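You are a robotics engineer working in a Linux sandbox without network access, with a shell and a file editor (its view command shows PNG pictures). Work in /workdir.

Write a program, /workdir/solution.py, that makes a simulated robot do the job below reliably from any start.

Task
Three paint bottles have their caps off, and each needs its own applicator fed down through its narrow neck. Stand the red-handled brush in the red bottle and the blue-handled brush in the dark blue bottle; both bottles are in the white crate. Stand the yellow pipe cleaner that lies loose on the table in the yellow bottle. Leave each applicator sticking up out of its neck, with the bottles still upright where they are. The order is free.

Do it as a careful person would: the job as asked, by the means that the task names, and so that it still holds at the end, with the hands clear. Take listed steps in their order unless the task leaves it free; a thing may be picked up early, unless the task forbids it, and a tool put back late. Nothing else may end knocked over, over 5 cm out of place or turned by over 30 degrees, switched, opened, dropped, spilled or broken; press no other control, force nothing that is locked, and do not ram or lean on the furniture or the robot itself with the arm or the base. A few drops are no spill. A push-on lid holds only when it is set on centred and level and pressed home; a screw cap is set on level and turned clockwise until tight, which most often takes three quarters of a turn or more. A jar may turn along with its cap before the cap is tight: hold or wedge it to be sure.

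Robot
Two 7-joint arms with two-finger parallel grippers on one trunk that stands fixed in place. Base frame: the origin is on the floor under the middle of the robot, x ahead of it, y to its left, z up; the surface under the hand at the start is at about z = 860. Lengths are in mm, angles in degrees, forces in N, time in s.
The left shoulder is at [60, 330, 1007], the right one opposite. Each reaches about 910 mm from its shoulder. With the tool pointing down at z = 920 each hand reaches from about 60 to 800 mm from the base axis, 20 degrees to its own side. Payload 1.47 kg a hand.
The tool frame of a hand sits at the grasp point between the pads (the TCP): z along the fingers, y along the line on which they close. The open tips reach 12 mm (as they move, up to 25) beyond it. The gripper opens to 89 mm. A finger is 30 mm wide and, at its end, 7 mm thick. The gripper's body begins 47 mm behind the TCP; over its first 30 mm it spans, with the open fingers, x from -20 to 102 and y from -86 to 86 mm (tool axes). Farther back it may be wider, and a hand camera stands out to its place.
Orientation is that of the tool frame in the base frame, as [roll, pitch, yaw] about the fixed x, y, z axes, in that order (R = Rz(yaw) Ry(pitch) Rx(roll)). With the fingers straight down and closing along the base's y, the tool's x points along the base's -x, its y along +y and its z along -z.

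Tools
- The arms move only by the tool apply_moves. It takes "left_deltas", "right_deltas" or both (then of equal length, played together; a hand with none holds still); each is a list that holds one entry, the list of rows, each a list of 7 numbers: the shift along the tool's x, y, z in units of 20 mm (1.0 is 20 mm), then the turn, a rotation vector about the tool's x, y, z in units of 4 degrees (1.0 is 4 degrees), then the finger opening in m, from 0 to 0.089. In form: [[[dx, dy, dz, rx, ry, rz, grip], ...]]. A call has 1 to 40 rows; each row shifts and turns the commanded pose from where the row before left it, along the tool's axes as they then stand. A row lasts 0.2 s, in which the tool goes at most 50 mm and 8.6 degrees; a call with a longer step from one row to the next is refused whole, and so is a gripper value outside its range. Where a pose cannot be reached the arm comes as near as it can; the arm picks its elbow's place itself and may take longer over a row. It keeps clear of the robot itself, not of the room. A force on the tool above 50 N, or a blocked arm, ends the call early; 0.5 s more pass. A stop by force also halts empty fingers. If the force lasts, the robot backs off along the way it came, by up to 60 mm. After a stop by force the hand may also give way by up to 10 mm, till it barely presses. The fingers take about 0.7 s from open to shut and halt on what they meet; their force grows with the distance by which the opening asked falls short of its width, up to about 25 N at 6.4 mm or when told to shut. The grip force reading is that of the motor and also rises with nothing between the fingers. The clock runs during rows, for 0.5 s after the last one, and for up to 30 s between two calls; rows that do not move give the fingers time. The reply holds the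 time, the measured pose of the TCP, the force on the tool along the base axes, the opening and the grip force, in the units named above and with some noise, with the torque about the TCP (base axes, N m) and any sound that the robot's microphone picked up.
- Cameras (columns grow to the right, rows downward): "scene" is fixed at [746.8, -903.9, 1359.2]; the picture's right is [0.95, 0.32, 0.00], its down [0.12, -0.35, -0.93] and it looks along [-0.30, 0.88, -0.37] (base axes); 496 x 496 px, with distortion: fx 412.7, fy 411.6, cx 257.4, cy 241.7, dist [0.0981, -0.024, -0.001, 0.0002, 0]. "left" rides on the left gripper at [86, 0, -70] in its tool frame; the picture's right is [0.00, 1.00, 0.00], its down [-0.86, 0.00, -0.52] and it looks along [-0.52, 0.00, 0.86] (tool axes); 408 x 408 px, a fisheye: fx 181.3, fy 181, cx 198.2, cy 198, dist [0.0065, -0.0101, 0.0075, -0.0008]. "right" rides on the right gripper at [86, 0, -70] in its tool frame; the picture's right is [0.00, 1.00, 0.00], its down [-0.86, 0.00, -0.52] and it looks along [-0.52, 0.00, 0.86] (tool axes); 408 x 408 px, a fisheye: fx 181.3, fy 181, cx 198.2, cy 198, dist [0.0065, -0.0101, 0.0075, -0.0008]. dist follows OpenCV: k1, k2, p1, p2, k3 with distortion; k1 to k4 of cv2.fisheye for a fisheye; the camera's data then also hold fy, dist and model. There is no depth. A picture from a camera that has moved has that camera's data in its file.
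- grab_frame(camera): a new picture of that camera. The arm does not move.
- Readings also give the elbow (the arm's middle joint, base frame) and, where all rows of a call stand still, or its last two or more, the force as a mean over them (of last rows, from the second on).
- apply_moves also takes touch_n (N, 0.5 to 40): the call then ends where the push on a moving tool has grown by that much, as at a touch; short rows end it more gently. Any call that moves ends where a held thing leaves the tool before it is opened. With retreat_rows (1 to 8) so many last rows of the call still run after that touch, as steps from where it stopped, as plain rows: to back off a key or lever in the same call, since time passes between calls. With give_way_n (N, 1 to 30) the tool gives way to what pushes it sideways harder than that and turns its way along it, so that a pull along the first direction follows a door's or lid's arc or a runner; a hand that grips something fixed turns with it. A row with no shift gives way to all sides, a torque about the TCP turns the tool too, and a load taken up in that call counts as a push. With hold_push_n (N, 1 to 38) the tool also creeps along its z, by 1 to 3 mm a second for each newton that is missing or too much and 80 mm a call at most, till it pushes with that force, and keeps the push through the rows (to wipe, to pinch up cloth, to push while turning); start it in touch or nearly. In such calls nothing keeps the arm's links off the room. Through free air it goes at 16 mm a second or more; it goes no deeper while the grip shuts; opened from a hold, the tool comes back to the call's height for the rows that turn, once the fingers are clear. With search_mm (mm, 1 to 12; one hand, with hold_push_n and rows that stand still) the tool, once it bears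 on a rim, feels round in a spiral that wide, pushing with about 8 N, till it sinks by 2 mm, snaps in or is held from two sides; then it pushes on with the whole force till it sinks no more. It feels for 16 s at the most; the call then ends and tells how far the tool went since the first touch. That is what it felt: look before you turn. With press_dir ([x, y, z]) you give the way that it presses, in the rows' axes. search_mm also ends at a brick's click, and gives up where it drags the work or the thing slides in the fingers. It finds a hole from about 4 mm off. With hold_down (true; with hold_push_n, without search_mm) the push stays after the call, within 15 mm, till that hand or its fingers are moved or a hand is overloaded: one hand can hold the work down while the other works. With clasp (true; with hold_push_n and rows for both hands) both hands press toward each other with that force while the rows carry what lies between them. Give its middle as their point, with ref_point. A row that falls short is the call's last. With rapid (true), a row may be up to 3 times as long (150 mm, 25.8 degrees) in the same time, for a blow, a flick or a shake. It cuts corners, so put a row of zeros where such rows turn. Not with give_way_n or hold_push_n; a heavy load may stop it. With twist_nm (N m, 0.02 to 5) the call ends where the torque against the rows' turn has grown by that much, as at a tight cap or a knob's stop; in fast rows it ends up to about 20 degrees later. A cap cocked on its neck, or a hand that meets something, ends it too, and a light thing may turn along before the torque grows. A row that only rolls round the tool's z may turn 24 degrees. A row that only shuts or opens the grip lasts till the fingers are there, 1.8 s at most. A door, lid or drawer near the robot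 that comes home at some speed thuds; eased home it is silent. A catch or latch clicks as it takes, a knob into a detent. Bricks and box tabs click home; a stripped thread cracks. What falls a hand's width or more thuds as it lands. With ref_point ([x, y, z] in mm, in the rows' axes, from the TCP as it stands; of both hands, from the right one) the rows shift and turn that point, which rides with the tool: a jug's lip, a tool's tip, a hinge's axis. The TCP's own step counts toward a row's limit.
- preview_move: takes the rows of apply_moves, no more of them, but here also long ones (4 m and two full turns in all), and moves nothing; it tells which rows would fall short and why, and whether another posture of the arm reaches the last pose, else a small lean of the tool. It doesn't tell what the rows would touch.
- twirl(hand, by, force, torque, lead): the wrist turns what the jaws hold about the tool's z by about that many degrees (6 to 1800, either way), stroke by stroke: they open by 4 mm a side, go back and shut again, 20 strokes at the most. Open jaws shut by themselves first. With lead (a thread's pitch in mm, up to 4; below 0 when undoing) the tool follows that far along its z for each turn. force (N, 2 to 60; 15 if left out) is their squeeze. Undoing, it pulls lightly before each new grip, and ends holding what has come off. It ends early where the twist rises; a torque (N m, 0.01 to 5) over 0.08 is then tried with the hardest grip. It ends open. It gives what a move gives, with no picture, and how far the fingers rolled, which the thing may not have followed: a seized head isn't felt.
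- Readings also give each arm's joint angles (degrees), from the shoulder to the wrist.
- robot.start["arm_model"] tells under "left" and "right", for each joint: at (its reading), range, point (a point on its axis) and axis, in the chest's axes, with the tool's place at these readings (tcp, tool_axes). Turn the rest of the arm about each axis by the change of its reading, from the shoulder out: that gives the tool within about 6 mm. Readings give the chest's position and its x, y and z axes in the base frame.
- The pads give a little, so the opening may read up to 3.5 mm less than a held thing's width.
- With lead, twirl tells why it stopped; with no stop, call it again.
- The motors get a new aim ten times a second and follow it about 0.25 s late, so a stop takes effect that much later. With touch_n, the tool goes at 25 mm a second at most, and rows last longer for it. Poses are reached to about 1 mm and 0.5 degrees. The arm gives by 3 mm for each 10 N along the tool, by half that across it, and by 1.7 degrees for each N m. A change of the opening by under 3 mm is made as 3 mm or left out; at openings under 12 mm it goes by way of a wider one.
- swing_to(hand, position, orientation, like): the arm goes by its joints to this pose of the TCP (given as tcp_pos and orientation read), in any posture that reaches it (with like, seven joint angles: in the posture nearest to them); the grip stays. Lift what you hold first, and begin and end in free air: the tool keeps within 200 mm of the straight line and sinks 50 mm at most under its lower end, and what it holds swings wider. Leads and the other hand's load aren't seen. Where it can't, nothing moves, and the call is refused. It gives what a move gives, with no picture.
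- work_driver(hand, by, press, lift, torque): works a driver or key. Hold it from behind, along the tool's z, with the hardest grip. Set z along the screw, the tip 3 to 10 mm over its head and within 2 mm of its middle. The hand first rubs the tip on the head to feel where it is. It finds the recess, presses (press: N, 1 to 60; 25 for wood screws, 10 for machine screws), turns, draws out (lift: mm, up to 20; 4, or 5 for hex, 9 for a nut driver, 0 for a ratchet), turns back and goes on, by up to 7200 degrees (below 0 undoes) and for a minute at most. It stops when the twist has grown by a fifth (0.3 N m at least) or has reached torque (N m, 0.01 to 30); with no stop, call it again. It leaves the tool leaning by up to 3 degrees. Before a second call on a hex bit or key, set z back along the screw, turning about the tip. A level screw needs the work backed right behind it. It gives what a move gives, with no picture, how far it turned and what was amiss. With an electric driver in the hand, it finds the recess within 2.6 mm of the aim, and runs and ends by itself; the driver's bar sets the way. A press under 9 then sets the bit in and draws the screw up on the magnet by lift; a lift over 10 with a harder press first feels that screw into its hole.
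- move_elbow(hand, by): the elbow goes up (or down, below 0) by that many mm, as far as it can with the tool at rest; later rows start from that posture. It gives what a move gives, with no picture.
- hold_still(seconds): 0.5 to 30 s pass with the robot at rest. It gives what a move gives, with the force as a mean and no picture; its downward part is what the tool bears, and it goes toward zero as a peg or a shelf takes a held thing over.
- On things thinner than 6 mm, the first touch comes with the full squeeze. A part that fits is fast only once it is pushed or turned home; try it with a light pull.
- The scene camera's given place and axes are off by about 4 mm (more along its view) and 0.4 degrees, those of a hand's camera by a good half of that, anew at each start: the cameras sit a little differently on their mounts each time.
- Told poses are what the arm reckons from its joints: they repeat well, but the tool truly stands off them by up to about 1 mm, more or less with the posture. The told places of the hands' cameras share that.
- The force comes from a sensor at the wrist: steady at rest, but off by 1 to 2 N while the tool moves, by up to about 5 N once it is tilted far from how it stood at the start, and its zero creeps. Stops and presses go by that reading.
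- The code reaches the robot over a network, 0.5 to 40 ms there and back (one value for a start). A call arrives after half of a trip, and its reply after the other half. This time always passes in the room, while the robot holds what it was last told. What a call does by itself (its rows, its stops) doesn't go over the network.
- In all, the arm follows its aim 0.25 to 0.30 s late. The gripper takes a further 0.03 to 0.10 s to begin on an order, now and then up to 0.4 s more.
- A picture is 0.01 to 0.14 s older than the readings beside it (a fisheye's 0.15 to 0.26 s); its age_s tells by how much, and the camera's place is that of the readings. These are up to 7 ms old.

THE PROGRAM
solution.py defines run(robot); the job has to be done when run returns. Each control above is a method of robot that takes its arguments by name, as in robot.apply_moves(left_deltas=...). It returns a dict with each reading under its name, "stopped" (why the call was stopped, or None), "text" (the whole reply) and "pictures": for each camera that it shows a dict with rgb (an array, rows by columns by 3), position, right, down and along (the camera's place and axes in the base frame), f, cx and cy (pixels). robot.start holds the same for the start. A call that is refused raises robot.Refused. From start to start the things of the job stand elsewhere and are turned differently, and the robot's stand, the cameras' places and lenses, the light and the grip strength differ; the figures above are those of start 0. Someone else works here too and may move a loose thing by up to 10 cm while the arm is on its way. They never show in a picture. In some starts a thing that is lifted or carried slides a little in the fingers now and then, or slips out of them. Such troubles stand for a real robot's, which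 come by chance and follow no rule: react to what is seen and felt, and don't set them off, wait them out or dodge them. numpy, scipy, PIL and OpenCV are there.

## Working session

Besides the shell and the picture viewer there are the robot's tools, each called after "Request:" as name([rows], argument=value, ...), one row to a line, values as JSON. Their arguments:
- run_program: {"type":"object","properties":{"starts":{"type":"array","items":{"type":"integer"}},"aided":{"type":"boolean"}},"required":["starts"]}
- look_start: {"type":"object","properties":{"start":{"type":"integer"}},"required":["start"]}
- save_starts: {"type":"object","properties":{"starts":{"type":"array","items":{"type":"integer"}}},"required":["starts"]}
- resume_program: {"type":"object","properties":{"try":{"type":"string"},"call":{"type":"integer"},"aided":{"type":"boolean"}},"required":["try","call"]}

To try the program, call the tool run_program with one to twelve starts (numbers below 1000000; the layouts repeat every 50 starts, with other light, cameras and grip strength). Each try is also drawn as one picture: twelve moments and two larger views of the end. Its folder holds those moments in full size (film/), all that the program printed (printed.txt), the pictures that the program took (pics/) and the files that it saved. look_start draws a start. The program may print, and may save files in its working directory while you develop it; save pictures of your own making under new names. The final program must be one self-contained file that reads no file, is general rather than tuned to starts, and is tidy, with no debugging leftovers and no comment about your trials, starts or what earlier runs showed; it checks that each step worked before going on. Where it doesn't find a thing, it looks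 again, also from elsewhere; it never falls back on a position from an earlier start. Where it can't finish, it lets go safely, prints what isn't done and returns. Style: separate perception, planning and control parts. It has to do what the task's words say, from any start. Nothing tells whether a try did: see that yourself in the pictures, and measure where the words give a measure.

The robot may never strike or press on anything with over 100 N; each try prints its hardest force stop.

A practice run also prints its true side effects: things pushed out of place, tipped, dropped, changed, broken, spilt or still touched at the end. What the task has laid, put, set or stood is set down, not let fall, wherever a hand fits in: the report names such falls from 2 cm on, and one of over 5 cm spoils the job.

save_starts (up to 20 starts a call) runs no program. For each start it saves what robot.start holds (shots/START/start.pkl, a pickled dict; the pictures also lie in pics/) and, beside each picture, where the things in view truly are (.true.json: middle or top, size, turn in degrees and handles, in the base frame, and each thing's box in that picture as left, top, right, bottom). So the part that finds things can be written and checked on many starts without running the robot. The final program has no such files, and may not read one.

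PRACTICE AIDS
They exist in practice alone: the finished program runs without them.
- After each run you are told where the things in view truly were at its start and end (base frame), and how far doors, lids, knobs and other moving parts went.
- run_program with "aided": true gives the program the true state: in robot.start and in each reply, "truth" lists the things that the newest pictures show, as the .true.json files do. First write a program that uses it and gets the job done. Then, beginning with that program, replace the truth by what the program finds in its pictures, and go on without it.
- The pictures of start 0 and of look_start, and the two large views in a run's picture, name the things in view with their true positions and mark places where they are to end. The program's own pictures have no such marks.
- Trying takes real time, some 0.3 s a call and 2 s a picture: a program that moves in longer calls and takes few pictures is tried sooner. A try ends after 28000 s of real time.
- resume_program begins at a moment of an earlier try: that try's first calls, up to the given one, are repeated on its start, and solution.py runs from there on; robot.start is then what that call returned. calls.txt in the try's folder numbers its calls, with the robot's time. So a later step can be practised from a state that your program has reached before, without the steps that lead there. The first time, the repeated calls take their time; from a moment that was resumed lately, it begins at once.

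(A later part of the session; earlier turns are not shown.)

```bash
cd /workdir && cat src/d_control.py src/e_job.py
```

```text
# ============================================================== control

class Arm:
    """Moves one arm.  Both arms share the latest readings."""

    def __init__(self, robot, side, readings):
        self.robot, self.side, self.readings = robot, side, readings
        self.chain = Chain(robot.start, side)
        self.asked_opening = self.opening
        self.mount_error = None  # of the camera, in the tool frame
        self.load = None  # the stick in the fingers, in the tool frame

    @property
    def pose(self):
        angles = self.readings[self.side + "_orientation"]
        return make_pose(self.readings[self.side + "_tcp_pos"],
                         Rotation.from_euler("xyz", angles, degrees=True).as_matrix())

    @property
    def joints(self):
        return np.array(self.readings[self.side + "_joint angles"])

    @property
    def opening(self):
        return self.readings[self.side + "_opening"]

    @property
    def held(self):
        """The load in the base frame."""
        return self.load.moved(self.pose)

    def grips_something(self):
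        return 0.7 < self.opening < 14

    def check_load(self):
        if self.load and not self.grips_something():
            name, self.load = self.load.kind.name, None
            raise Setback(f"the {name} slipped out of the {self.side} hand")

    def rows(self, poses):
        rows, last = [], self.pose
        for pose in poses:
            step = np.linalg.inv(last) @ pose
            spin = Rotation.from_matrix(step[:3, :3]).as_rotvec(degrees=True)
            rows.append([*map(float, step[:3, 3] / 20), *map(float, spin / 4), self.asked_opening / 1000])
            last = pose
        return rows

    def follow(self, poses, **options):
        """Goes through closely spaced poses; tells why it stopped early, or None."""
        for first in range(0, len(poses), 40):
            rows = self.rows(poses[first:first + 40])
            try:
                self.readings.update(self.robot.apply_moves(**{self.side + "_deltas": [rows]}, **options))
            except self.robot.Refused as refusal:
                raise Setback(f"the {self.side} arm would not move: {refusal}") from None
            self.check_load()
            if self.readings["stopped"]:
                break
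        return self.readings["stopped"]

    def expect(self, pose):
        distance, angle = gap(self.pose, pose)
        if distance > 8 or angle > 4:
            raise Setback(f"the {self.side} hand ended {distance:.0f} mm and {angle:.0f} degrees off its aim"
                          f" (stopped: {self.readings['stopped']})")

    def line(self, pose, step=30.0):
        """Goes straight to `pose` through free air."""
        self.follow(between(self.pose, pose, step, 6.0))
        self.expect(pose)

    def settle(self, pose):
        """Goes the last bit to `pose`, and takes out what is left of the error."""
        for _ in range(3):
            distance, angle = gap(self.pose, pose)
            if distance > 0.7 or angle > 0.3:
                self.line(pose, 12.0)

    def feel(self, poses, force=2.5):
        """Follows the poses; tells whether a touch ended the move."""
        return self.follow(poses, touch_n=force) is not None

    def swing(self, joints, pose=None):
        """Goes by the joints; a wide or refused swing is made in halves."""
        pose = self.chain.forward(joints)[0][0] if pose is None else pose
        if not self.chain.swings_wide(self.joints, joints):
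            try:
                self.readings.update(self.robot.swing_to(hand=self.side, position=pose[:3, 3].tolist(),
                                                         orientation=roll_pitch_yaw(pose), like=joints.tolist()))
                self.check_load()
                return self.expect(pose)
            except self.robot.Refused as refusal:
                if np.abs(joints - self.joints).max() < 25:
                    raise Setback(f"the {self.side} arm would not swing: {refusal}") from None
        self.swing((self.joints + joints) / 2)
        self.swing(joints, pose)

    def open(self, opening):
        self.load = None
        if abs(self.opening - opening) > 3:
            self.asked_opening = opening
            self.follow([self.pose])

    def grip(self, stick):
        """Shuts the fingers on a stick; tells whether they caught it."""
        self.asked_opening = 0.0
        if self.follow([self.pose]):
            self.follow([self.pose])
        if self.grips_something():
            self.load = stick.moved(np.linalg.inv(self.pose))
        return self.load is not None

    def look(self):
        picture = self.robot.grab_frame(camera=self.side)["pictures"][self.side]
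        if self.mount_error is None:
            self.mount_error = find_mount_error(View(picture, self.pose, self.opening, np.zeros(3)))
        return View(picture, self.pose, self.opening, self.mount_error)


# ============================================================== the job

WIDE_OPEN = 89.0
KINDS = (BLUE_BRUSH, RED_BRUSH, PIPE_CLEANER)  # the far bottle first, so that no brush is in the way

# Areas to search, as centre and reach, and sets of camera places that overlook them.
FRONT = ((400.0, 0.0), (270.0, 380.0))
BACK = ((820.0, 50.0), (170.0, 250.0))
FRONT_EYES = (((380, 220), (450, 160), (380, 100), (520, 160)),
              ((330, 150), (440, 300), (590, 250), (580, 110)))
BACK_EYES = (((720, 150), (770, 60), (720, -30)),
             ((780, 220), (820, 120), (800, 20), (740, -110)))


class Job:
    """Does the steps in turn and keeps track of where the things are."""

    def __init__(self, robot):
        readings = dict(robot.start)
        self.left, self.right = Arm(robot, "left", readings), Arm(robot, "right", readings)
        self.lying = {}  # sticks on the table, by kind
        self.standing = {}  # sticks in their bottles, by kind
        self.necks = {}  # centres of the rims, by colour
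        self.clutter = np.zeros((0, 4))

    # ---------------------------------------------------------- getting about

    def other(self, arm):
        return self.right if arm is self.left else self.left

    def freedom(self, arm, without=None, alone=False):
        """The arm among all that is known, but for one stick or bottle and, if alone, the other arm."""
        spheres = [POLE, self.clutter]
        spheres += [bottle_balls(neck) for colour, neck in self.necks.items() if colour != without]
        spheres += [stick.balls() for kind, stick in self.lying.items() if kind != without]
        spheres += [stick.balls() + [0, 0, 0, 10] for stick in self.standing.values()]
        other = self.other(arm)
        if not alone:
            spheres.append(other.chain.body_balls(other.joints))
        return Freedom(arm.chain, arm.joints, np.vstack(spheres), arm.asked_opening, arm.load)

    def travel(self, arm, plan, purpose):
        """Swings the arm to a planned pose and posture; returns the plan's label."""
        if plan is None:
            raise Setback(f"the {arm.side} arm has no clear pose to {purpose}")
        pose, joints, label = plan
        freedom, other = self.freedom(arm), self.other(arm)
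        stops = (freedom.beside(other.held.balls()) if other.load else freedom).route(joints)
        if stops is None:
            raise Setback(f"the {arm.side} arm has no clear way to {purpose}")
        for stop in stops[:-1]:
            arm.swing(stop)
        arm.swing(joints, pose)
        return label

    def park(self, arm):
        side = np.sign(arm.chain.shoulder[1])
        if side * arm.pose[1, 3] < 450:
            candidates = [(shift, reaching([330, side * (470 + shift), TABLE + 340], 20 * side, 75), (), None)
                          for shift in (0, 80)]
            self.travel(arm, self.freedom(arm).best(candidates), "rest")

    def get_clear(self):
        """After a setback: lifts whatever is low, straight out of where it is."""
        for arm in (self.left, self.right):
            if not arm.grips_something():
                arm.load = None
            bottom = min(hand_bottom(arm.pose, arm.opening), arm.held.tip[2] if arm.load else np.inf)
            way = arm.held.axis if arm.load and arm.held.axis[2] > 0.8 else UP
            if bottom < SKYLINE + 15:
                arm.line(shifted(arm.pose, (SKYLINE + 25 - bottom) * way), 15)

    # ---------------------------------------------------------- finding things

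    def survey(self, eyes):
        """Pictures of the front of the table, a list for each hand."""
        views = {self.left: [], self.right: []}
        for (x, y), (arm, side) in product(eyes, ((self.left, 1), (self.right, -1))):
            arm.open(WIDE_OPEN)
            eye = np.array([x, side * y + 50, TABLE + 340])
            plan = self.freedom(arm).best([(0.0, with_camera_at(eye, reaching(eye, -20 * side, 75)), (), None)])
            if plan:
                self.travel(arm, plan, "survey the table")
                views[arm].append(arm.look())
        return views[self.left], views[self.right]

    def search_table(self, kind):
        """Finds what is still to be picked up, the yellow bottle and what stands in the way."""
        views = []
        self.lying = {}
        for eyes in FRONT_EYES:
            sides = self.survey(eyes)
            views += sides[0] + sides[1]
            self.lying = {wanted: stick for wanted in KINDS
                          if wanted not in self.standing and (stick := find_lying(wanted, views, *FRONT))}
            neck = find_neck("yellow", views, *FRONT)
            if neck is not None and PIPE_CLEANER not in self.standing:
                self.necks["yellow"] = neck
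            self.clutter = columns(np.vstack([find_clutter(side, *FRONT) for side in sides]), self.necks.values())
            if kind in self.lying and "yellow" in self.necks:
                return
        if kind not in self.lying:
            raise Setback(f"the {kind.name} is not to be seen on the table")

    def search_crate(self, colour):
        arm, views = self.left, []
        for eyes in BACK_EYES:
            for x, y in eyes:
                eye = np.array([x, y, TABLE + 370.0])
                plan = plan_look(self.freedom(arm), eye + [90, 0, -220], [(0.0, eye)], (35, 50))
                if plan:
                    self.travel(arm, plan, "look into the crate")
                    views.append(arm.look())
            for wanted in ("blue", "red"):
                neck = find_neck(wanted, views, *BACK) if views and wanted not in self.necks else None
                if neck is not None:
                    self.necks[wanted] = neck
            if colour in self.necks:
                return

    def measure_neck(self, kind):
        """Looks down the neck from close by, with the hand that is going to feed it."""
        arm, colour = self.left, kind.colour
        if colour not in self.necks and kind is PIPE_CLEANER:
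            self.search_table(kind)
        self.park(self.right)
        arm.open(WIDE_OPEN)
        if colour not in self.necks and kind is not PIPE_CLEANER:
            self.search_crate(colour)
        if colour not in self.necks:
            raise Setback(f"the {colour} bottle is not to be seen")
        neck, views = self.necks[colour], []
        back = azimuth(arm.chain.shoulder - neck)
        for offset in (55 * heading(back + 60), 55 * heading(back - 60), 5 * heading(back)):
            eyes = [(shift + lift, neck + offset + shift * heading(back) + (180 + lift) * UP)
                    for shift, lift in product((0, 20, 45), (0, 40))]
            plan = plan_look(self.freedom(arm), neck, eyes, (30, 45, 60), aim=3.0)
            if plan:
                self.travel(arm, plan, "look down the neck")
                views.append(arm.look())
        neck = confirm_neck(colour, views, self.necks.pop(colour)) if views else None
        if neck is None:
            raise Setback(f"the {colour} bottle is not where it was seen")
        self.necks[colour] = neck

    def measure_load(self, holder, watcher, pose):
        """Moves the holder on to `pose` before the watcher's eye and corrects its load by what is seen.

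        Returns the first picture and how far the stick was from where it was thought to be.
        """
        first_pose, first = holder.pose, watcher.look()
        holder.settle(pose)
        second = watcher.look()
        found = find_held(holder.load, [(first_pose, first, second), (holder.pose, second, first)])
        if found is None:
            raise Setback(f"the {holder.load.kind.name} is not to be seen in the {holder.side} hand")
        error, holder.load = found.offset_from(holder.load), found
        return first, error

    # ---------------------------------------------------------- picking up

    def pinch(self, arm, kind, plan):
        """Comes down on a lying stick, looking twice on the way; tells whether it is in the hand."""
        arm.open(WIDE_OPEN)
        place, side = self.travel(arm, plan, f"reach the {kind.name}")
        known = self.lying.pop(kind)
        stick = find_lying(kind, [arm.look()], known.at(kind.length / 2), (130, 130))
        if stick and stick.offset_from(known) > 15:
            self.lying[kind] = stick
            return False
        arm.open(PINCH_OPENING)
        pose = pinch_pose(known, place, side)
        arm.line(shifted(pose, 30 * UP))
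        stick = confirm_lying(known, arm.look())
        if stick is None:
            arm.line(rising(arm.pose))
            return False
        pose = pinch_pose(stick, stick.place_of(pose[:3, 3]), side)
        arm.settle(shifted(pose, 14 * UP))
        arm.feel(between(arm.pose, shifted(pose, 3 * UP), 3.0) + between(shifted(pose, 3 * UP), shifted(pose, -3 * UP), 0.75))
        caught = arm.pose[2, 3] < pose[2, 3] + 3 and arm.grip(stick)
        if not caught:
            arm.open(PINCH_OPENING)
        arm.line(rising(arm.pose))
        return caught

    def lay_down(self, arm):
        kind = arm.load.kind
        self.park(self.other(arm))
        pose = self.travel(arm, plan_lay_down(self.freedom(arm)), f"lay the {kind.name} down")
        arm.line(shifted(pose, 25 * UP))
        arm.feel(between(arm.pose, pose, 2.0))
        arm.open(PINCH_OPENING + 6)
        arm.line(rising(arm.pose))

    def pick_up(self, kind):
        """Ends with the stick in the right hand; one that lies awkwardly is first laid in the open."""
        _, lowest, highest = kind.pinch_at
        anywhere = np.arange(15, kind.length - 5, 8.0)
        for _ in range(6):
            if kind not in self.lying:
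                self.search_table(kind)
            for arm, places, margin in ((self.right, np.arange(lowest, highest + 1, 5.0), 6.0),
                                        (self.right, anywhere, 3.0), (self.left, anywhere, 3.0)):
                self.park(self.other(arm))
                freedom = replace(self.freedom(arm, without=kind), opening=PINCH_OPENING)
                if plan := plan_pinch(freedom, self.lying[kind], places, margin):
                    break
            if self.pinch(arm, kind, plan):
                if places is not anywhere:
                    return
                self.lay_down(arm)
        raise Setback(f"the {kind.name} could not be picked up")

    # ---------------------------------------------------------- handing over

    def offer(self):
        """The right hand holds the stick upright at the station, where the left one measures it."""
        giver, taker = self.right, self.left
        taker.open(WIDE_OPEN)
        for _ in range(3):
            self.park(taker)
            self.travel(giver, plan_offer(self.freedom(giver), self.freedom(taker, alone=True)), "offer its load")
            stick, pose = giver.held, shifted(giver.pose, -SIDESTEP * giver.pose[:3, 2])
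            freedom = self.freedom(taker).beside(stick.balls(), stick.balls() + [*(pose - giver.pose)[:3, 3], 0])
            plan = plan_side_view(freedom, giver.pose, stick.at(0.45 * stick.kind.length), stick.tip[2] + stick.kind.length + 20)
            self.travel(taker, plan, "see the offered stick")
            self.measure_load(giver, taker, pose)
            if angle_between(giver.held.axis, UP) < 12:
                return
        raise Setback(f"the {giver.load.kind.name} keeps turning in the right hand")

    def hand_over(self):
        giver, taker = self.right, self.left
        self.offer()
        kind = giver.load.kind
        if giver.load.place_of(FINGER_REACH * UP) > kind.hold_at - 40:
            self.park(taker)
            self.lay_down(giver)
            raise Setback(f"the {kind.name} has slid too far to be handed over")
        taker.open(HOLD_OPENING)
        pose = self.travel(taker, plan_take(self.freedom(taker), giver.held, giver.pose), "take the stick")
        if kind.hook:
            stick, _ = fit_hook(giver.held, [taker.look()], np.arange(-60, 61, 4.0), (-3.0, 0.0, 3.0))
            giver.load = stick.moved(np.linalg.inv(giver.pose))
            pose = self.travel(taker, plan_take(self.freedom(taker), giver.held, giver.pose), "take the stick")
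        taker.line(backed_off(pose, 25), 20)
        taker.settle(pose)
        giver.check_load()
        stick, giver.load = giver.held, None
        if not taker.grip(stick):
            giver.load = stick.moved(np.linalg.inv(giver.pose))
            taker.open(HOLD_OPENING)
            taker.line(backed_off(pose, 70))
            raise Setback(f"the left hand missed the {kind.name}")
        giver.open(HOLD_OPENING)
        giver.line(backed_off(giver.pose, 90))
        taker.check_load()

    # ---------------------------------------------------------- feeding

    def watch_feed(self, feed):
        """Puts the right camera where it sees the stick go into the neck."""
        feeder, watcher = self.left, self.right
        way_in = [feed.pose(feeder.load, -HOVER)] + feed.path(feeder.load, -HOVER, deepest_feed(feeder.load), 60)
        way_in += [backed_off(way_in[-1], 90)]
        postures = feeder.chain.track(feeder.joints, way_in)
        freedom = self.freedom(watcher).beside(feeder.held.balls(), feeder.load.moved(way_in[0]).balls(),
                                               *map(feeder.chain.body_balls, [] if postures is None else postures))
        plan = plan_side_view(freedom, way_in[0], feed.neck + 80 * UP, feed.neck[2] + 190)
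        self.travel(watcher, plan, "watch the neck")

    def aim(self, colour):
        """Brings the tip over the neck; returns the feed and a picture of the empty neck."""
        feeder = self.left
        for _ in range(4):
            self.park(self.right)
            feed = self.travel(feeder, plan_feed(self.freedom(feeder, without=colour), self.necks[colour]),
                               f"reach the {colour} bottle")
            self.watch_feed(feed)
            backdrop, error = self.measure_load(feeder, self.right, feed.pose(feeder.load, -HOVER))
            if error < 15:
                feeder.settle(feed.pose(feeder.load, -HOVER))
                return feed, backdrop
        raise Setback(f"the {feeder.load.kind.name} keeps moving in the left hand")

    def feed(self, kind):
        feeder, watcher = self.left, self.right
        feed, backdrop = self.aim(kind.colour)
        load, deepest = feeder.load, deepest_feed(feeder.load)
        if deepest < BOTTLE_DEPTH - 19:
            self.lay_down(feeder)
            raise Setback(f"the {kind.name} is held too low to reach the bottle's floor")

        feeder.line(feed.pose(load, -15), 12)
        feeder.settle(feed.pose(load, -15))
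        if feeder.feel(feed.path(load, -15, 30, 3.0)):
            raise Setback(f"the {kind.name} met something at the neck")
        seen = find_held(load, [(feeder.pose, watcher.look(), backdrop)])
        if seen and distance_to_axis(seen.moved(feeder.pose), feed.neck) > NECK_RADIUS:
            feeder.load = seen
            raise Setback(f"the {kind.name} went past the neck")

        touched = feeder.feel(feed.path(load, 30, deepest - 12, 5.0) + feed.path(load, deepest - 12, deepest + 12, 1.0))
        depth = feeder.held.place_of(feed.neck)
        if not touched or depth < deepest - 15:
            raise Setback(f"the {kind.name} found no floor where it should, at a depth of {depth:.0f} mm")
        feeder.line(shifted(feeder.pose, 1.0 * UP))
        stick = feeder.held
        feeder.open(55.0)
        self.standing[kind] = stick
        feeder.line(backed_off(feeder.pose, 90), 15)
        if not is_standing(kind, feed.neck, watcher.look(), backdrop):
            del self.standing[kind]
            raise Setback(f"the {kind.name} is not to be seen in the neck")

    # ---------------------------------------------------------- all of it

    def stand(self, kind):
        """Carries on with one applicator from wherever it is now."""
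        self.get_clear()
        if not (self.left.load or self.right.load):
            if kind not in self.lying:
                self.search_table(kind)
            self.measure_neck(kind)
            self.pick_up(kind)
        if not self.left.load:
            self.hand_over()
        self.feed(kind)

    def let_go(self):
        """Lays down whatever is still in a hand."""
        self.get_clear()
        for arm in (self.left, self.right):
            if arm.load:
                self.lay_down(arm)

    def rest(self):
        self.get_clear()
        for arm in (self.right, self.left):
            self.park(arm)


def persist(step, tries):
    """Runs a step till it works, at most so many times."""
    for _ in range(tries):
        try:
            return step()
        except Setback as setback:
            print(f"Setback: {setback}.")


def run(robot):
    job = Job(robot)
    for kind in KINDS:
        for _ in range(2):
            if kind not in job.standing:
                persist(lambda: job.stand(kind), 3)
                persist(job.let_go, 3)
    persist(job.rest, 3)
    missing = [kind for kind in KINDS if kind not in job.standing]
    for kind in missing:
        print(f"Not done: the {kind.name} does not stand in the {kind.colour} bottle.")
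    if not missing:
        print("Done: all three applicators stand in their bottles.")
```

```bash
cd /workdir && cat dev/fake.py dev/hook.py dev/lib.py dev/pics.py; ls runs shots | head -70; cat shots/5/*.true.json | head -5 | cut -c1-1500
```

```text
"""Kinematic stand-in for the robot with true positions as perception: tests the planning on all layouts."""
import sys, json, time; sys.path.insert(0, '/workdir/dev')
from lib import *
import srcall as S
class Fake:
    class Refused(Exception): pass
    def __init__(s, n, tweak=None):
        s.start = pickle.load(open(f'/workdir/shots/{n}/start.pkl', 'rb')); s.r = dict(s.start); s.ch = {h: Chain(s.start, h) for h in ('left', 'right')}
        s.T = layout(n); s.log = []; s.travelled = 0
    def put(s, h, q):
        t = s.ch[h].forward(q)[0][0]; s.travelled += np.abs(q - s.r[h + '_joint angles']).max()
        s.r.update({h + '_tcp_pos': t[:3, 3], h + '_orientation': roll_pitch_yaw(t), h + '_joint angles': q, 'stopped': None}); s.log.append((h, q, t))
        import traceback
        if VERBOSE: print('   ', h[0], '/'.join(f.name for f in traceback.extract_stack() if 'srcall' in f.filename and f.name not in ('run', 'persist', '<lambda>', 'stand', 'follow', 'travel')), t[:3, 3].round(), q.round())
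        return dict(s.r)
    def swing_to(s, hand, position, orientation, like):
        goal = make_pose(position, Rotation.from_euler('xyz', orientation, degrees=True).as_matrix())
        return s.put(hand, s.ch[hand].solve(goal, like, 10)[0][0])
    def apply_moves(s, touch_n=None, **k):
        (key, (rows,)), = k.items(); h = key.split('_')[0]; p = pose_of(s.r, h); q = np.array(s.r[h + '_joint angles']); stop = None
        arm = getattr(s.job, h)
        for row in rows:
            assert np.linalg.norm(row[:3]) * 20 <= 50 and np.linalg.norm(row[3:6]) * 4 <= 8.6, row
            p = p @ make_pose(np.array(row[:3]) * 20, Rotation.from_rotvec(np.array(row[3:6]) * 4, degrees=True).as_matrix()); q = s.ch[h].solve(p, q, 10)[0][0]
            if touch_n and (hand_bottom(p, 20) < TABLE + 0.3 or arm.load and arm.held.axis[2] > .8 and arm.load.moved(p).place_of(s.job.necks[arm.load.kind.colour]) > deepest_feed(arm.load)): stop = 'touch'; break
        s.r[h + '_opening'] = max(rows[-1][6] * 1000, 5); r = s.put(h, q); r['stopped'] = stop; return r
    def grab_frame(s, camera): return {'pictures': {camera: s.start['pictures'][camera]}}
def layout(n):
    T = {}
    for f in glob.glob(f'/workdir/shots/{n}/pics/*.true.json'):
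        d = json.load(open(f)); d = d['things'] if isinstance(d, dict) else d
        for t in d: T[(t['name'], tuple(t.get('centre', t.get('top'))))] = t
    return list(T.values())
VERBOSE = '-v' in sys.argv
def trial(n):
    robot = Fake(n); by = lambda name: [t for t in robot.T if t['name'] == name]
    red = np.array(by('paint red')[0]['top']) + 142 * UP
    yb = by('paint yellow')
    necks = {'red': red, 'blue': red + [48, 37, 0], 'yellow': np.array(yb[0]['top']) + 142 * UP}
    sticks = {}
    for k, t in zip((BLUE_BRUSH, RED_BRUSH), by('art brush')):
        ax = -heading(t['yaw']); sticks[k] = Stick(k, np.array(t['centre']) - 112.5 * ax - UP, ax, -UP)
    assert len(sticks) == 2
    sticks[PIPE_CLEANER] = Stick(PIPE_CLEANER, red * [1, 1, 0] + [309.5 - 800, -275 + 13, 862.7], heading(180), unit([0, .3, -1]))
    rim = lambda c, r, z: [red * [1, 1, 0] + [*c, z] + r * heading(a) for a in range(0, 360, 10)]
    S.find_lying = lambda kind, *a: sticks[kind]
    S.confirm_lying = lambda stick, *a: stick
    S.find_neck = lambda c, *a: necks[c]
    S.confirm_neck = lambda c, *a: necks[c]
    S.find_clutter = lambda *a: np.array(rim((-257, -240), 45, 946) + rim((-300, 258), 34, 920) + rim((-176, 50), 60, 884))
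    S.find_held = lambda load, *a: load
    S.fit_hook = lambda stick, *a: (stick, 1)
    S.is_standing = lambda *a: True
    S.find_mount_error = lambda v: np.zeros(3)
    init = S.Job.__dict__.get('_init', S.Job.__init__); S.Job._init = init
    def hooked(self, r): init(self, r); r.job = self
    S.Job.__init__ = hooked
    lay = S.Job.__dict__.get('_lay', S.Job.lay_down); S.Job._lay = lay
    def lay2(self, arm):
        load = arm.load; print('lay down', load.kind.name, arm.side); lay(self, arm); st = load.moved(robot.log[-3][2]); sticks[load.kind] = replace(st, tip=st.tip * [1, 1, 0] + 863 * UP, bend=np.cross(UP, st.axis))
    S.Job.lay_down = lay2
    feed = S.Job.__dict__.get('_aim', S.Job.aim); S.Job._aim = feed
    def aim2(self, c):
        r = feed(self, c); e = self.right.pose[:3, :3] @ CAMERA_PLACE + self.right.pose[:3, 3] - r[0].neck
        print(f'   {c}: swerve {r[0].direction - azimuth(r[0].neck - self.left.chain.shoulder):.0f} lean {r[0].lean} q', self.left.joints.round(), f'eye {(azimuth(e) - r[0].direction + 180) % 360 - 180:.0f} deg {np.hypot(*e[:2]):.0f}', self.right.joints.round()); return r
    S.Job.aim = aim2
    t = time.time(); print('start', n); S.run(robot); print(f'   {len(robot.log)} moves, joint travel {robot.travelled:.0f}, top {max(l[2][2,3] for l in robot.log):.0f}, {time.time() - t:.0f}s', flush=True)
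if __name__ == '__main__':
    for n in [a for a in sys.argv[1:] if a != '-v']:
        try: trial(int(n))
        except (IndexError, AssertionError) as e: print('start', n, 'no truth', repr(e))


# ---- development recorder
import pickle as _pickle, time as _time, traceback as _tb
class _Rec:
    def __init__(s, robot):
        s._r = robot; s.start = robot.start; s.Refused = robot.Refused; s.log = []; s.truth = robot.start.get('truth')
    def __getattr__(s, name):
        f = getattr(s._r, name)
        def call(**k):
            who = [fr.name for fr in _tb.extract_stack()[:-1] if fr.filename.endswith('solution.py')]
            try: r = f(**k)
            except s.Refused as e:
                s.log.append((name, k, str(e), who)); print('  refused', name, e); raise
            s.log.append((name, k, r, who))
            if 'truth' in r: s.truth = r['truth']
            if name in ('apply_moves', 'swing_to'):
                for h in ('left', 'right'):
                    if k.get('hand') == h or h + '_deltas' in k:
                        extra = [l for l in r['text'].split('\n') if 'sound' in l or 'heard' in l]
                        print(f"  #{len(s.log)} {r['time']:.0f}s {name[:5]} {'/'.join(w for w in who[2:] if w not in ('follow',))} {h[0]}", r[h + '_tcp_pos'], 'q', [int(x) for x in r[h + '_joint angles']], 'F', r[h + '_ft_force'], 'w', r[h + '_opening'], (r['stopped'] or '')[:90], *extra)
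            elif name == 'grab_frame':
                print(f"  #{len(s.log)} pic {k['camera']} {'/'.join(who[2:])}")
            return r
        return call
_run = run
def run(robot):
    rec = _Rec(robot); t = _time.process_time()
    try: _run(rec)
    finally:
        _pickle.dump((robot.start, rec.log), open('log.pkl', 'wb'))
        print('cpu', round(_time.process_time() - t, 1))
        print('\n' * 3 + '.' * 1500)
import glob, pickle, sys, numpy as np
src = ''.join(open(f).read() for f in sorted(glob.glob('/workdir/src/*.py')))
open('/tmp/srcall.py','w').write(src)
sys.path.insert(0,'/tmp')
import importlib, srcall
from srcall import *
np.set_printoptions(precision=1, suppress=True, linewidth=170)
def load(run):
    return pickle.load(open(glob.glob(f'/workdir/runs/{run}*/log.pkl')[0], 'rb'))
def pose_of(r, side):
    return make_pose(r[side + '_tcp_pos'], Rotation.from_euler('xyz', r[side + '_orientation'], degrees=True).as_matrix())
def view_of(log, n, err=np.zeros(3)):
    e = log[n - 1]; side = e[1]['camera']
    r = [x[2] for x in log[:n] if isinstance(x[2], dict) and side + '_tcp_pos' in x[2]][-1]
    return View(e[2]['pictures'][side], pose_of(r, side), r[side + '_opening'], err)
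def save(name, ims, cols=None, sc=1):
    ims = [np.asarray(i) for i in ims]
    ims = [np.dstack([i] * 3) if i.ndim == 2 else i for i in ims]
    ims = [cv2.resize(np.clip(i, 0, 255).astype(np.uint8), None, fx=sc, fy=sc, interpolation=cv2.INTER_LINEAR) for i in ims]
    cols = cols or len(ims); h = max(i.shape[0] for i in ims) + 2; w = max(i.shape[1] for i in ims) + 2; rows = (len(ims) + cols - 1) // cols
    c = np.zeros((rows * h, cols * w, 3), np.uint8)
    for k, i in enumerate(ims): c[k // cols * h:k // cols * h + i.shape[0], k % cols * w:k % cols * w + i.shape[1]] = i
    cv2.imwrite('/workdir/v/' + name + '.png', c[:, :, ::-1])
import sys, glob, pickle, cv2, numpy as np
# pics.py run out scale cols n[:x0,y0,x1,y1]...
S = pickle.load(open(glob.glob(f'/workdir/runs/{sys.argv[1]}*/log.pkl')[0], 'rb'))[1]
out = sys.argv[2]; sc = float(sys.argv[3]); cols = int(sys.argv[4]); ims = []
tags = sys.argv[5:]
crop0 = None
for t in tags:
    crop = crop0
    if t.startswith('crop='): crop0 = [int(x) for x in t[5:].split(',')]; continue
    if ':' in t: t, c = t.split(':'); crop = [int(x) for x in c.split(',')]
    e = S[int(t) - 1]; im = e[2]['pictures'][e[1]['camera']]['rgb'][:, :, ::-1]
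    if crop: im = im[crop[1]:crop[3], crop[0]:crop[2]]
    im = cv2.resize(im, None, fx=sc, fy=sc, interpolation=cv2.INTER_CUBIC); cv2.putText(im, t + e[1]['camera'][0], (3, 14), 0, 0.55, (0, 255, 0), 1); ims.append(im)
h = max(i.shape[0] for i in ims); w = max(i.shape[1] for i in ims); rows = (len(ims) + cols - 1) // cols
c = np.zeros((rows * h, cols * w, 3), np.uint8)
for k, i in enumerate(ims): c[k // cols * h:k // cols * h + i.shape[0], k % cols * w:k % cols * w + i.shape[1]] = i
cv2.imwrite(out, c)
runs:
003_start2
004_start2
005_start2
006_start2
007_start2

shots:
0
1
10
11
12
13
14
15
16
17
18
19
2
20
21
22
23
24
25
26
27
28
29
3
30
31
32
33
34
35
36
37
38
39
4
5
6
7
8
9cat: 'shots/5/*.true.json': No such file or directory
```

```bash
cd /workdir && (python3 dev/fake.py $(seq 0 2 38) > /tmp/fake_a.txt 2>&1 & python3 dev/fake.py $(seq 1 2 39) > /tmp/fake_b.txt 2>&1; wait); cat /tmp/fake_a.txt /tmp/fake_b.txt | cut -c1-170
```

```text
start 0
   blue: swerve 0 lean 6 q [21. 35.  0. 57. -0. 23.  0.] eye -90 deg 150 [  6.  42.   0.  58.  63.  59. -84.]
   red: swerve 0 lean 6 q [25. 26.  0. 70. -0. 18.  0.] eye -110 deg 150 [ 18.  12.  -0. 114.  -0.  -8.   0.]
   yellow: swerve 0 lean 0 q [ 70. -22.   0. 129.  -0.  13.   0.] eye -90 deg 190 [150. -48.  10. 155. -34. 139. 149.]
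Done: all three applicators stand in their bottles.
   131 moves, joint travel 3870, top 1318, 10s
start 2
   blue: swerve 0 lean 6 q [15. 26. -0. 71.  0. 18. -0.] eye -90 deg 150 [ 22.  41.   0.  63.  56.  28. -52.]
   red: swerve 0 lean 6 q [18. 17. -0. 83.  0. 14. -0.] eye -110 deg 150 [ 25.  20.  -0. 102.  -0.  -5.   0.]
   yellow: swerve 0 lean 0 q [ 59. -13.   0. 121.  -0.  12.   0.] eye -65 deg 150 [ -45.  -39.   -0.  146.   47.  115. -127.]
Done: all three applicators stand in their bottles.
   128 moves, joint travel 3849, top 1318, 10s
start 4
   blue: swerve 0 lean 6 q [15. 26.  0. 71. -0. 17.  0.] eye -90 deg 150 [ 22.  41.   0.  63.  56.  28. -52.]
   red: swerve 0 lean 6 q [18. 17.  0. 83. -0. 14.  0.] eye -110 deg 150 [ 25.  20.  -0. 102.   0.  -5.  -0.]
   yellow: swerve 0 lean 0 q [ 38. -29.   0. 135.  -0.  15.   0.] eye -90 deg 150 [ 28. -46.   1. 157.  71.  31. -89.]
Done: all three applicators stand in their bottles.
   121 moves, joint travel 3567, top 1350, 9s
start 6
   blue: swerve 0 lean 6 q [18. 30.  0. 65. -0. 20.  0.] eye -110 deg 150 [22. 28.  0. 91. -0. -1.  0.]
   red: swerve 0 lean 6 q [22. 21.  0. 78. -0. 15.  0.] eye -110 deg 150 [ 22.  16.   0. 109.  -0.  -7.   0.]
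Setback: the right arm has no clear way to watch the neck.
Setback: the right arm has no clear way to watch the neck.
Setback: the right arm has no clear way to watch the neck.
lay down pipe cleaner left
Setback: the right arm has no clear way to watch the neck.
Setback: the right arm has no clear way to watch the neck.
Setback: the right arm has no clear way to watch the neck.
lay down pipe cleaner left
Not done: the pipe cleaner does not stand in the yellow bottle.
   162 moves, joint travel 4716, top 1350, 25s
start 8
   blue: swerve 0 lean 6 q [18. 30.  0. 65.  0. 20. -0.] eye -110 deg 150 [22. 28. -0. 91.  0. -1. -0.]
   red: swerve 0 lean 6 q [22. 21. -0. 77.  0. 15. -0.] eye -110 deg 150 [ 22.  16.  -0. 109.   0.  -7.  -0.]
   yellow: swerve 0 lean 0 q [ 53. -11.  -0. 119.   0.  12.   0.] eye -90 deg 150 [ -28.  -53.   -0.  156.   61.   90. -120.]
Done: all three applicators stand in their bottles.
   121 moves, joint travel 3584, top 1350, 9s
start 10
   blue: swerve 0 lean 6 q [18. 30.  0. 65. -0. 20. -0.] eye -110 deg 150 [22. 28.  0. 91. -0. -1. -0.]
   red: swerve 0 lean 6 q [22. 21. -0. 77. -0. 15. -0.] eye -110 deg 150 [ 22.  16.   0. 109.   0.  -7.  -0.]
   yellow: swerve -35 lean 0 q [ 36. -47.   4. 137.  60.  69. -77.] eye 65 deg 150 [   3.  -25.   -0.  137.   54.  101. -112.]
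Done: all three applicators stand in their bottles.
   119 moves, joint travel 3577, top 1350, 9s
start 12
   blue: swerve 0 lean 12 q [17. 34.  0. 62.  0. 11. -0.] eye -125 deg 190 [23. 27. -0. 93.  0. -2. -0.]
   red: swerve 0 lean 6 q [20. 34.  0. 58.  0. 22. -0.] eye -110 deg 150 [20. 25. -0. 96.  0. -3. -0.]
   yellow: swerve 0 lean 0 q [ 57.  -3.   0. 111.  -0.  12.   0.] eye -90 deg 150 [ -47.  -59.   -1.  158.   59.  100. -119.]
Done: all three applicators stand in their bottles.
   124 moves, joint travel 3824, top 1318, 11s
start 14
   blue: swerve 0 lean 6 q [15. 26.  0. 71. -0. 18.  0.] eye -90 deg 150 [ 22.  41.   0.  63.  56.  28. -52.]
   red: swerve 0 lean 6 q [18. 17. -0. 83.  0. 14. -0.] eye -110 deg 150 [ 25.  20.  -0. 102.   0.  -5.  -0.]
   yellow: swerve 0 lean 0 q [ 58.  -5.   0. 113.  -0.  12.   0.] eye -65 deg 150 [ -46.  -34.   -0.  143.   50.  109. -125.]
Done: all three applicators stand in their bottles.
   126 moves, joint travel 3702, top 1345, 9s
start 16
   blue: swerve 0 lean 6 q [14. 42. -0. 45.  0. 27. -0.] eye -125 deg 190 [25. 31.  0. 86.  0.  1. -0.]
   red: swerve 0 lean 6 q [17. 29. -0. 66.  0. 19. -0.] eye -110 deg 150 [23. 29.  0. 89.  0. -0. -0.]
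lay down pipe cleaner right
Setback: the right arm has no clear way to watch the neck.
Setback: the right arm has no clear way to watch the neck.
Setback: the right arm has no clear way to watch the neck.
lay down pipe cleaner left
Setback: the right arm has no clear way to watch the neck.
Setback: the right arm has no clear way to watch the neck.
Setback: the right arm has no clear way to watch the neck.
lay down pipe cleaner left
Not done: the pipe cleaner does not stand in the yellow bottle.
   190 moves, joint travel 5302, top 1334, 30s
start 18
   blue: swerve 0 lean 6 q [21. 35.  0. 57.  0. 23. -0.] eye -90 deg 150 [  6.  42.   0.  58.  63.  59. -84.]
   red: swerve 0 lean 6 q [25. 26. -0. 70.  0. 18. -0.] eye -110 deg 150 [ 18.  12.  -0. 114.   0.  -8.  -0.]
   yellow: swerve 0 lean 0 q [ 58. -21.   0. 129.  -0.  13.   0.] eye -45 deg 150 [ -33.  -32.   -0.  142.   51.  107. -124.]
Done: all three applicators stand in their bottles.
   122 moves, joint travel 3717, top 1350, 9s
start 20
   blue: swerve 0 lean 6 q [21. 35.  0. 57. -0. 23.  0.] eye -90 deg 150 [  6.  42.   0.  58.  63.  59. -84.]
   red: swerve 0 lean 6 q [25. 26.  0. 70.  0. 18. -0.] eye -110 deg 150 [ 18.  12.  -0. 114.   0.  -8.  -0.]
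   yellow: swerve 0 lean 0 q [ 54.  -2.   1. 110.   0.  12.  -0.] eye -90 deg 150 [ -41.  -56.   -0.  157.   60.   93. -117.]
Done: all three applicators stand in their bottles.
   126 moves, joint travel 3739, top 1350, 9s
start 22
   blue: swerve 0 lean 6 q [18. 30. -0. 65.  0. 20. -0.] eye -110 deg 150 [22. 28.  0. 91.  0. -1. -0.]
   red: swerve 0 lean 6 q [22. 21. -0. 77.  0. 15. -0.] eye -110 deg 150 [ 22.  16.   0. 109.   0.  -7.  -0.]
   yellow: swerve 0 lean 0 q [ 56.   2.   1. 105.  -0.  13.   0.] eye -90 deg 150 [ -50.  -58.   -1.  158.   59.   97. -115.]
Done: all three applicators stand in their bottles.
   122 moves, joint travel 3571, top 1350, 7s
start 24
   blue: swerve 0 lean 6 q [18. 30. -0. 65.  0. 20. -0.] eye -110 deg 150 [22. 28. -0. 91. -0. -1.  0.]
   red: swerve 0 lean 6 q [22. 21. -0. 78.  0. 15. -0.] eye -110 deg 150 [ 22.  16.  -0. 109.   0.  -7.  -0.]
   yellow: swerve 0 lean 0 q [59.  9.  1. 96. -0. 15.  0.] eye -65 deg 150 [ -54.  -28.   -0.  139.   52.  104. -123.]
Done: all three applicators stand in their bottles.
   123 moves, joint travel 3689, top 1350, 9s
start 26
   blue: swerve 0 lean 6 q [21. 35. -0. 57.  0. 23. -0.] eye -90 deg 150 [  6.  42.   0.  58.  63.  59. -84.]
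   red: swerve 0 lean 6 q [25. 26. -0. 70.  0. 18. -0.] eye -110 deg 150 [ 18.  12.  -0. 114.   0.  -8.  -0.]
   yellow: swerve 0 lean 0 q [ 68. -15.   0. 123.  -0.  12.   0.] eye -45 deg 150 [ -71.  -46.   -1.  149.   40.  126. -134.]
Done: all three applicators stand in their bottles.
   126 moves, joint travel 3733, top 1318, 9s
start 28
   blue: swerve 0 lean 6 q [18. 30. -0. 65.  0. 20. -0.] eye -110 deg 150 [22. 28. -0. 91. -0. -1.  0.]
   red: swerve 0 lean 6 q [22. 21. -0. 77.  0. 15. -0.] eye -110 deg 150 [ 22.  16.  -0. 109.   0.  -7.  -0.]
   yellow: swerve 0 lean 0 q [ 68. -45.   0. 144.  -0.  20.   0.] eye -90 deg 150 [137. -42.   1. 147. -45. 119. 129.]
Done: all three applicators stand in their bottles.
   124 moves, joint travel 3840, top 1350, 10s
start 30
   blue: swerve 0 lean 6 q [15. 26.  0. 71. -0. 17.  0.] eye -90 deg 150 [ 22.  41.   0.  63.  56.  28. -52.]
   red: swerve 0 lean 6 q [18. 17. -0. 83.  0. 14. -0.] eye -110 deg 150 [ 25.  20.   0. 102.   0.  -5.  -0.]
   yellow: swerve 0 lean 0 q [ 69. -40.   0. 142.  -0.  18.   0.] eye -90 deg 150 [142. -44.   1. 148. -42. 123. 132.]
Done: all three applicators stand in their bottles.
   120 moves, joint travel 3704, top 1345, 8s
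start 32
   blue: swerve 0 lean 6 q [14. 42. -0. 45.  0. 27. -0.] eye -125 deg 190 [25. 31.  0. 86. -0.  1.  0.]
   red: swerve 0 lean 6 q [17. 29. -0. 66.  0. 19.  0.] eye -110 deg 150 [23. 29.  0. 89. -0. -0.  0.]
   yellow: swerve 0 lean 0 q [ 44. -17.   0. 125.  -0.  12.   0.] eye -90 deg 150 [  -3.  -41.   -0.  151.   66.   72. -103.]
Done: all three applicators stand in their bottles.
   124 moves, joint travel 3650, top 1350, 10s
start 34
   blue: swerve 0 lean 6 q [18. 30.  0. 65. -0. 20.  0.] eye -110 deg 150 [22. 28.  0. 91.  0. -1. -0.]
   red: swerve 0 lean 6 q [22. 21.  0. 78. -0. 15.  0.] eye -110 deg 150 [ 22.  16.   0. 109.   0.  -7.  -0.]
   yellow: swerve 0 lean 0 q [ 33. -30.   0. 135.  -0.  15.   0.] eye -90 deg 150 [ 37. -35.  -0. 161.   0.  -9.  -0.]
Done: all three applicators stand in their bottles.
   123 moves, joint travel 3766, top 1350, 8s
start 36
lay down blue brush right
   blue: swerve 0 lean 6 q [18. 30. -0. 65. -0. 20.  0.] eye -110 deg 150 [22. 28.  0. 91.  0. -1. -0.]
   red: swerve 0 lean 6 q [22. 21.  0. 78. -0. 15.  0.] eye -110 deg 150 [ 22.  16.   0. 109.   0.  -7.  -0.]
   yellow: swerve 0 lean 0 q [ 57. -16.   0. 124.  -0.  12.   0.] eye -65 deg 150 [ -32.  -32.   -0.  141.   50.  108. -140.]
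Done: all three applicators stand in their bottles.
   142 moves, joint travel 4150, top 1350, 10s
start 38
   blue: swerve 0 lean 6 q [21. 35. -0. 57. -0. 23.  0.] eye -90 deg 150 [  6.  42.   0.  58.  63.  59. -84.]
   red: swerve 0 lean 6 q [25. 26.  0. 70. -0. 18.  0.] eye -110 deg 150 [ 18.  12.   0. 114.   0.  -8.  -0.]
   yellow: swerve 0 lean 0 q [ 37. -25.   0. 132.  -0.  14.   0.] eye -90 deg 150 [ 29. -42.  -0. 155.  73.  27. -86.]
Done: all three applicators stand in their bottles.
   121 moves, joint travel 3670, top 1350, 7s
start 1
   blue: swerve 0 lean 6 q [21. 35. -0. 57. -0. 23.  0.] eye -90 deg 150 [  6.  42.   0.  58.  63.  59. -84.]
   red: swerve 0 lean 6 q [25. 26. -0. 70. -0. 18.  0.] eye -110 deg 150 [ 18.  12.   0. 114.   0.  -8.  -0.]
   yellow: swerve 0 lean 0 q [ 58.   6.   1. 100.  -0.  14.   0.] eye -65 deg 150 [ -51.  -28.   -0.  139.   52.  104. -123.]
Done: all three applicators stand in their bottles.
   125 moves, joint travel 3631, top 1350, 10s
start 3
   blue: swerve 0 lean 6 q [18. 30. -0. 65. -0. 20.  0.] eye -110 deg 150 [22. 28.  0. 91.  0. -1. -0.]
   red: swerve 0 lean 6 q [22. 21.  0. 77. -0. 15.  0.] eye -110 deg 150 [ 22.  16.   0. 109.   0.  -7.  -0.]
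Setback: the right arm has no clear way to watch the neck.
Setback: the right arm has no clear way to watch the neck.
Setback: the right arm has no clear way to watch the neck.
lay down pipe cleaner left
Setback: the right arm has no clear way to watch the neck.
Setback: the right arm has no clear way to watch the neck.
Setback: the right arm has no clear way to watch the neck.
lay down pipe cleaner left
Not done: the pipe cleaner does not stand in the yellow bottle.
   164 moves, joint travel 4759, top 1350, 28s
start 5
   blue: swerve 0 lean 12 q [20. 40.  0. 54. -0. 14. -0.] eye -90 deg 150 [ 14.  42.   0.  62.  55.  28. -50.]
   red: swerve 0 lean 6 q [23. 41.  0. 46.  0. 27. -0.] eye -90 deg 150 [  4.  38.   0.  64.  64.  58. -86.]
   yellow: swerve 0 lean 0 q [ 35. -16.   0. 124.  -0.  12.   0.] eye -90 deg 150 [ 28. -31.  -0. 159.   0. -10.  -0.]
Done: all three applicators stand in their bottles.
   122 moves, joint travel 3544, top 1350, 11s
start 7
   blue: swerve 0 lean 6 q [18. 30.  0. 65. -0. 20.  0.] eye -110 deg 150 [22. 28.  0. 91.  0. -1. -0.]
   red: swerve 0 lean 6 q [22. 21.  0. 77. -0. 15.  0.] eye -110 deg 150 [ 22.  16.   0. 109.   0.  -7.  -0.]
   yellow: swerve 0 lean 0 q [ 70. -35.   0. 138.  -0.  16.   0.] eye -90 deg 150 [145. -47.   1. 149. -39. 128. 135.]
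Done: all three applicators stand in their bottles.
   122 moves, joint travel 3680, top 1340, 9s
start 9
   blue: swerve 0 lean 6 q [18. 30. -0. 65. -0. 19.  0.] eye -110 deg 150 [22. 28. -0. 91.  0. -1. -0.]
   red: swerve 0 lean 6 q [22. 21. -0. 78. -0. 15.  0.] eye -110 deg 150 [ 22.  16.   0. 109.   0.  -7.  -0.]
   yellow: swerve 0 lean 0 q [ 54. -10.   0. 118.  -0.  12.   0.] eye -90 deg 150 [ -33.  -55.   -0.  157.   60.   94. -121.]
Done: all three applicators stand in their bottles.
   122 moves, joint travel 3580, top 1350, 9s
start 11
   blue: swerve 0 lean 6 q [15. 26.  0. 71. -0. 17.  0.] eye -90 deg 150 [ 22.  41.   0.  63.  56.  28. -52.]
   red: swerve 0 lean 6 q [18. 17. -0. 83.  0. 14. -0.] eye -110 deg 150 [ 25.  20.  -0. 102.  -0.  -5.   0.]
   yellow: swerve 0 lean 0 q [ 59. -29.   0. 134.  -0.  14.   0.] eye -45 deg 150 [ -30.  -36.   -0.  144.   49.  112. -126.]
Done: all three applicators stand in their bottles.
   125 moves, joint travel 3806, top 1318, 10s
start 13
   blue: swerve 0 lean 6 q [18. 30.  0. 65. -0. 20.  0.] eye -110 deg 150 [22. 28.  0. 91.  0. -1. -0.]
   red: swerve 0 lean 6 q [22. 21.  0. 78. -0. 15.  0.] eye -110 deg 150 [ 22.  16.   0. 109.   0.  -7.  -0.]
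   yellow: swerve 0 lean 0 q [ 57. -37.   0. 140.  -0.  17.   0.] eye -90 deg 150 [109. -59.   1. 158. -58. 100. 121.]
Done: all three applicators stand in their bottles.
   120 moves, joint travel 3824, top 1350, 10s
start 15
   blue: swerve 0 lean 12 q [17. 34. -0. 62. -0. 11.  0.] eye -125 deg 190 [23. 27.  0. 93.  0. -2. -0.]
   red: swerve 0 lean 6 q [20. 34.  0. 58. -0. 22.  0.] eye -110 deg 150 [20. 25.  0. 96.  0. -3. -0.]
   yellow: swerve 0 lean 0 q [ 59. -17.   0. 125.  -0.  12.   0.] eye -65 deg 150 [ -37.  -36.   -0.  144.   48.  112. -143.]
Done: all three applicators stand in their bottles.
   124 moves, joint travel 3935, top 1318, 12s
start 17
   blue: swerve 0 lean 6 q [18. 30. -0. 65. -0. 20.  0.] eye -110 deg 150 [22. 28.  0. 91. -0. -1.  0.]
   red: swerve 0 lean 6 q [22. 21. -0. 77.  0. 15. -0.] eye -110 deg 150 [ 22.  16.  -0. 109.  -0.  -7.   0.]
   yellow: swerve 0 lean 0 q [ 56. -27.   0. 133.  -0.  14.   0.] eye -65 deg 150 [ -30.  -59.   -1.  159.   59.   98. -113.]
Done: all three applicators stand in their bottles.
   123 moves, joint travel 3724, top 1350, 10s
start 19
   blue: swerve 0 lean 6 q [18. 30. -0. 65.  0. 20. -0.] eye -110 deg 150 [22. 28. -0. 91.  0. -1. -0.]
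   red: swerve 0 lean 6 q [22. 21. -0. 77.  0. 15. -0.] eye -110 deg 150 [ 22.  16.  -0. 109.   0.  -7.  -0.]
   yellow: swerve 0 lean 0 q [ 55.   6.   1. 101.  -0.  14.   0.] eye -90 deg 150 [ -46.  -55.   -0.  157.   61.   90. -112.]
Done: all three applicators stand in their bottles.
   122 moves, joint travel 3673, top 1350, 9s
start 21
   blue: swerve 0 lean 6 q [21. 35.  0. 57. -0. 23.  0.] eye -90 deg 150 [  6.  42.   0.  58.  63.  59. -84.]
   red: swerve 0 lean 6 q [25. 26.  0. 70. -0. 18.  0.] eye -110 deg 150 [ 18.  12.   0. 114.   0.  -8.  -0.]
   yellow: swerve 0 lean 0 q [ 45.  -9.   0. 118.  -0.  12.   0.] eye -90 deg 150 [ -10.  -41.   -0.  151.   66.   72. -103.]
Done: all three applicators stand in their bottles.
   122 moves, joint travel 3735, top 1350, 9s
start 23
   blue: swerve 0 lean 6 q [18. 30. -0. 65.  0. 20.  0.] eye -110 deg 150 [22. 28.  0. 91.  0. -1. -0.]
   red: swerve 0 lean 6 q [22. 21. -0. 78.  0. 15. -0.] eye -110 deg 150 [ 22.  16.   0. 109.   0.  -7.  -0.]
   yellow: swerve 0 lean 0 q [ 35. -40.  -0. 142.  -0.  18.   0.] eye -90 deg 150 [ 43. -44.  -0. 167.   0.  -4.  -0.]
Done: all three applicators stand in their bottles.
   120 moves, joint travel 3528, top 1350, 9s
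start 25
   blue: swerve 0 lean 6 q [18. 30. -0. 65. -0. 20.  0.] eye -110 deg 150 [22. 28.  0. 91. -0. -1.  0.]
   red: swerve 0 lean 6 q [22. 21.  0. 78. -0. 15.  0.] eye -110 deg 150 [ 22.  16.   0. 109.  -0.  -7.   0.]
   yellow: swerve 0 lean 0 q [ 52. -16.   0. 124.  -0.  12.   0.] eye -90 deg 150 [ -20.  -51.   -0.  155.   62.   88. -122.]
Done: all three applicators stand in their bottles.
   124 moves, joint travel 3755, top 1350, 9s
start 27
   blue: swerve 0 lean 6 q [15. 26. -0. 71.  0. 18. -0.] eye -90 deg 150 [ 22.  41.   0.  63.  56.  28. -52.]
   red: swerve 0 lean 6 q [18. 17. -0. 83.  0. 14. -0.] eye -110 deg 150 [ 25.  20.   0. 102.   0.  -5.  -0.]
   yellow: swerve 0 lean 0 q [ 55. -31.   0. 136.  -0.  15.   0.] eye -65 deg 150 [ -24.  -58.   -0.  158.   60.   96. -114.]
Done: all three applicators stand in their bottles.
   122 moves, joint travel 3622, top 1350, 10s
start 29
   blue: swerve 0 lean 6 q [18. 30.  0. 65.  0. 20. -0.] eye -110 deg 150 [22. 28. -0. 91.  0. -1. -0.]
   red: swerve 0 lean 6 q [22. 21. -0. 78.  0. 15. -0.] eye -110 deg 150 [ 22.  16.  -0. 109.   0.  -7.  -0.]
   yellow: swerve 0 lean 0 q [ 55.  -6.   0. 114.  -0.  12.   0.] eye -90 deg 150 [ -38.  -56.   -0.  157.   60.   94. -119.]
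Done: all three applicators stand in their bottles.
   122 moves, joint travel 3656, top 1350, 9s
start 31
   blue: swerve 0 lean 6 q [21. 35.  0. 57.  0. 23. -0.] eye -90 deg 150 [  6.  42.   0.  58.  63.  59. -84.]
   red: swerve 0 lean 6 q [25. 26.  0. 70.  0. 18. -0.] eye -110 deg 150 [ 18.  12.  -0. 114.   0.  -8.  -0.]
   yellow: swerve 0 lean 0 q [ 56.   0.   1. 107.  -0.  13.   0.] eye -90 deg 150 [ -49.  -58.   -1.  158.   59.   97. -116.]
Done: all three applicators stand in their bottles.
   123 moves, joint travel 3651, top 1350, 9s
start 33
   blue: swerve 0 lean 6 q [15. 26.  0. 71. -0. 18.  0.] eye -90 deg 150 [ 22.  41.   0.  63.  56.  28. -52.]
   red: swerve 0 lean 6 q [18. 17. -0. 83.  0. 14. -0.] eye -110 deg 150 [ 25.  20.  -0. 102.   0.  -5.  -0.]
   yellow: swerve 0 lean 0 q [ 31. -29.   0. 135.  -0.  15.   0.] eye -90 deg 150 [ 36. -31.   0. 159.   0. -10.   0.]
Done: all three applicators stand in their bottles.
   123 moves, joint travel 3685, top 1350, 8s
start 35
   blue: swerve 0 lean 6 q [21. 35.  0. 57.  0. 23. -0.] eye -90 deg 150 [  6.  42.   0.  58.  63.  59. -84.]
   red: swerve 0 lean 6 q [25. 26.  0. 70.  0. 18. -0.] eye -110 deg 150 [ 18.  12.  -0. 114.   0.  -8.  -0.]
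   yellow: swerve 0 lean 0 q [ 57.  -4.   0. 112.  -0.  12.   0.] eye -90 deg 150 [ -46.  -59.   -1.  158.   59.   99. -119.]
Done: all three applicators stand in their bottles.
   123 moves, joint travel 3606, top 1350, 8s
start 37
   blue: swerve 0 lean 12 q [17. 34. -0. 62. -0. 11.  0.] eye -125 deg 190 [23. 27. -0. 93.  0. -2. -0.]
   red: swerve 0 lean 6 q [20. 34.  0. 58. -0. 22.  0.] eye -110 deg 150 [20. 25. -0. 96.  0. -3. -0.]
   yellow: swerve 0 lean 0 q [ 51.  -3.   0. 111.   0.  12.   0.] eye -90 deg 150 [ -29.  -49.    0.  155.   63.   83. -115.]
Done: all three applicators stand in their bottles.
   123 moves, joint travel 3763, top 1350, 11s
start 39
   blue: swerve 0 lean 6 q [18. 30.  0. 65.  0. 20. -0.] eye -110 deg 150 [22. 28. -0. 91.  0. -1. -0.]
   red: swerve 0 lean 6 q [22. 21.  0. 78.  0. 15. -0.] eye -110 deg 150 [ 22.  16.  -0. 109.   0.  -7.  -0.]
   yellow: swerve 0 lean 0 q [ 48. -20.   0. 127.  -0.  12.   0.] eye -90 deg 150 [  -9.  -44.   -0.  152.   64.   80. -122.]
Done: all three applicators stand in their bottles.
   121 moves, joint travel 3613, top 1350, 9s
```

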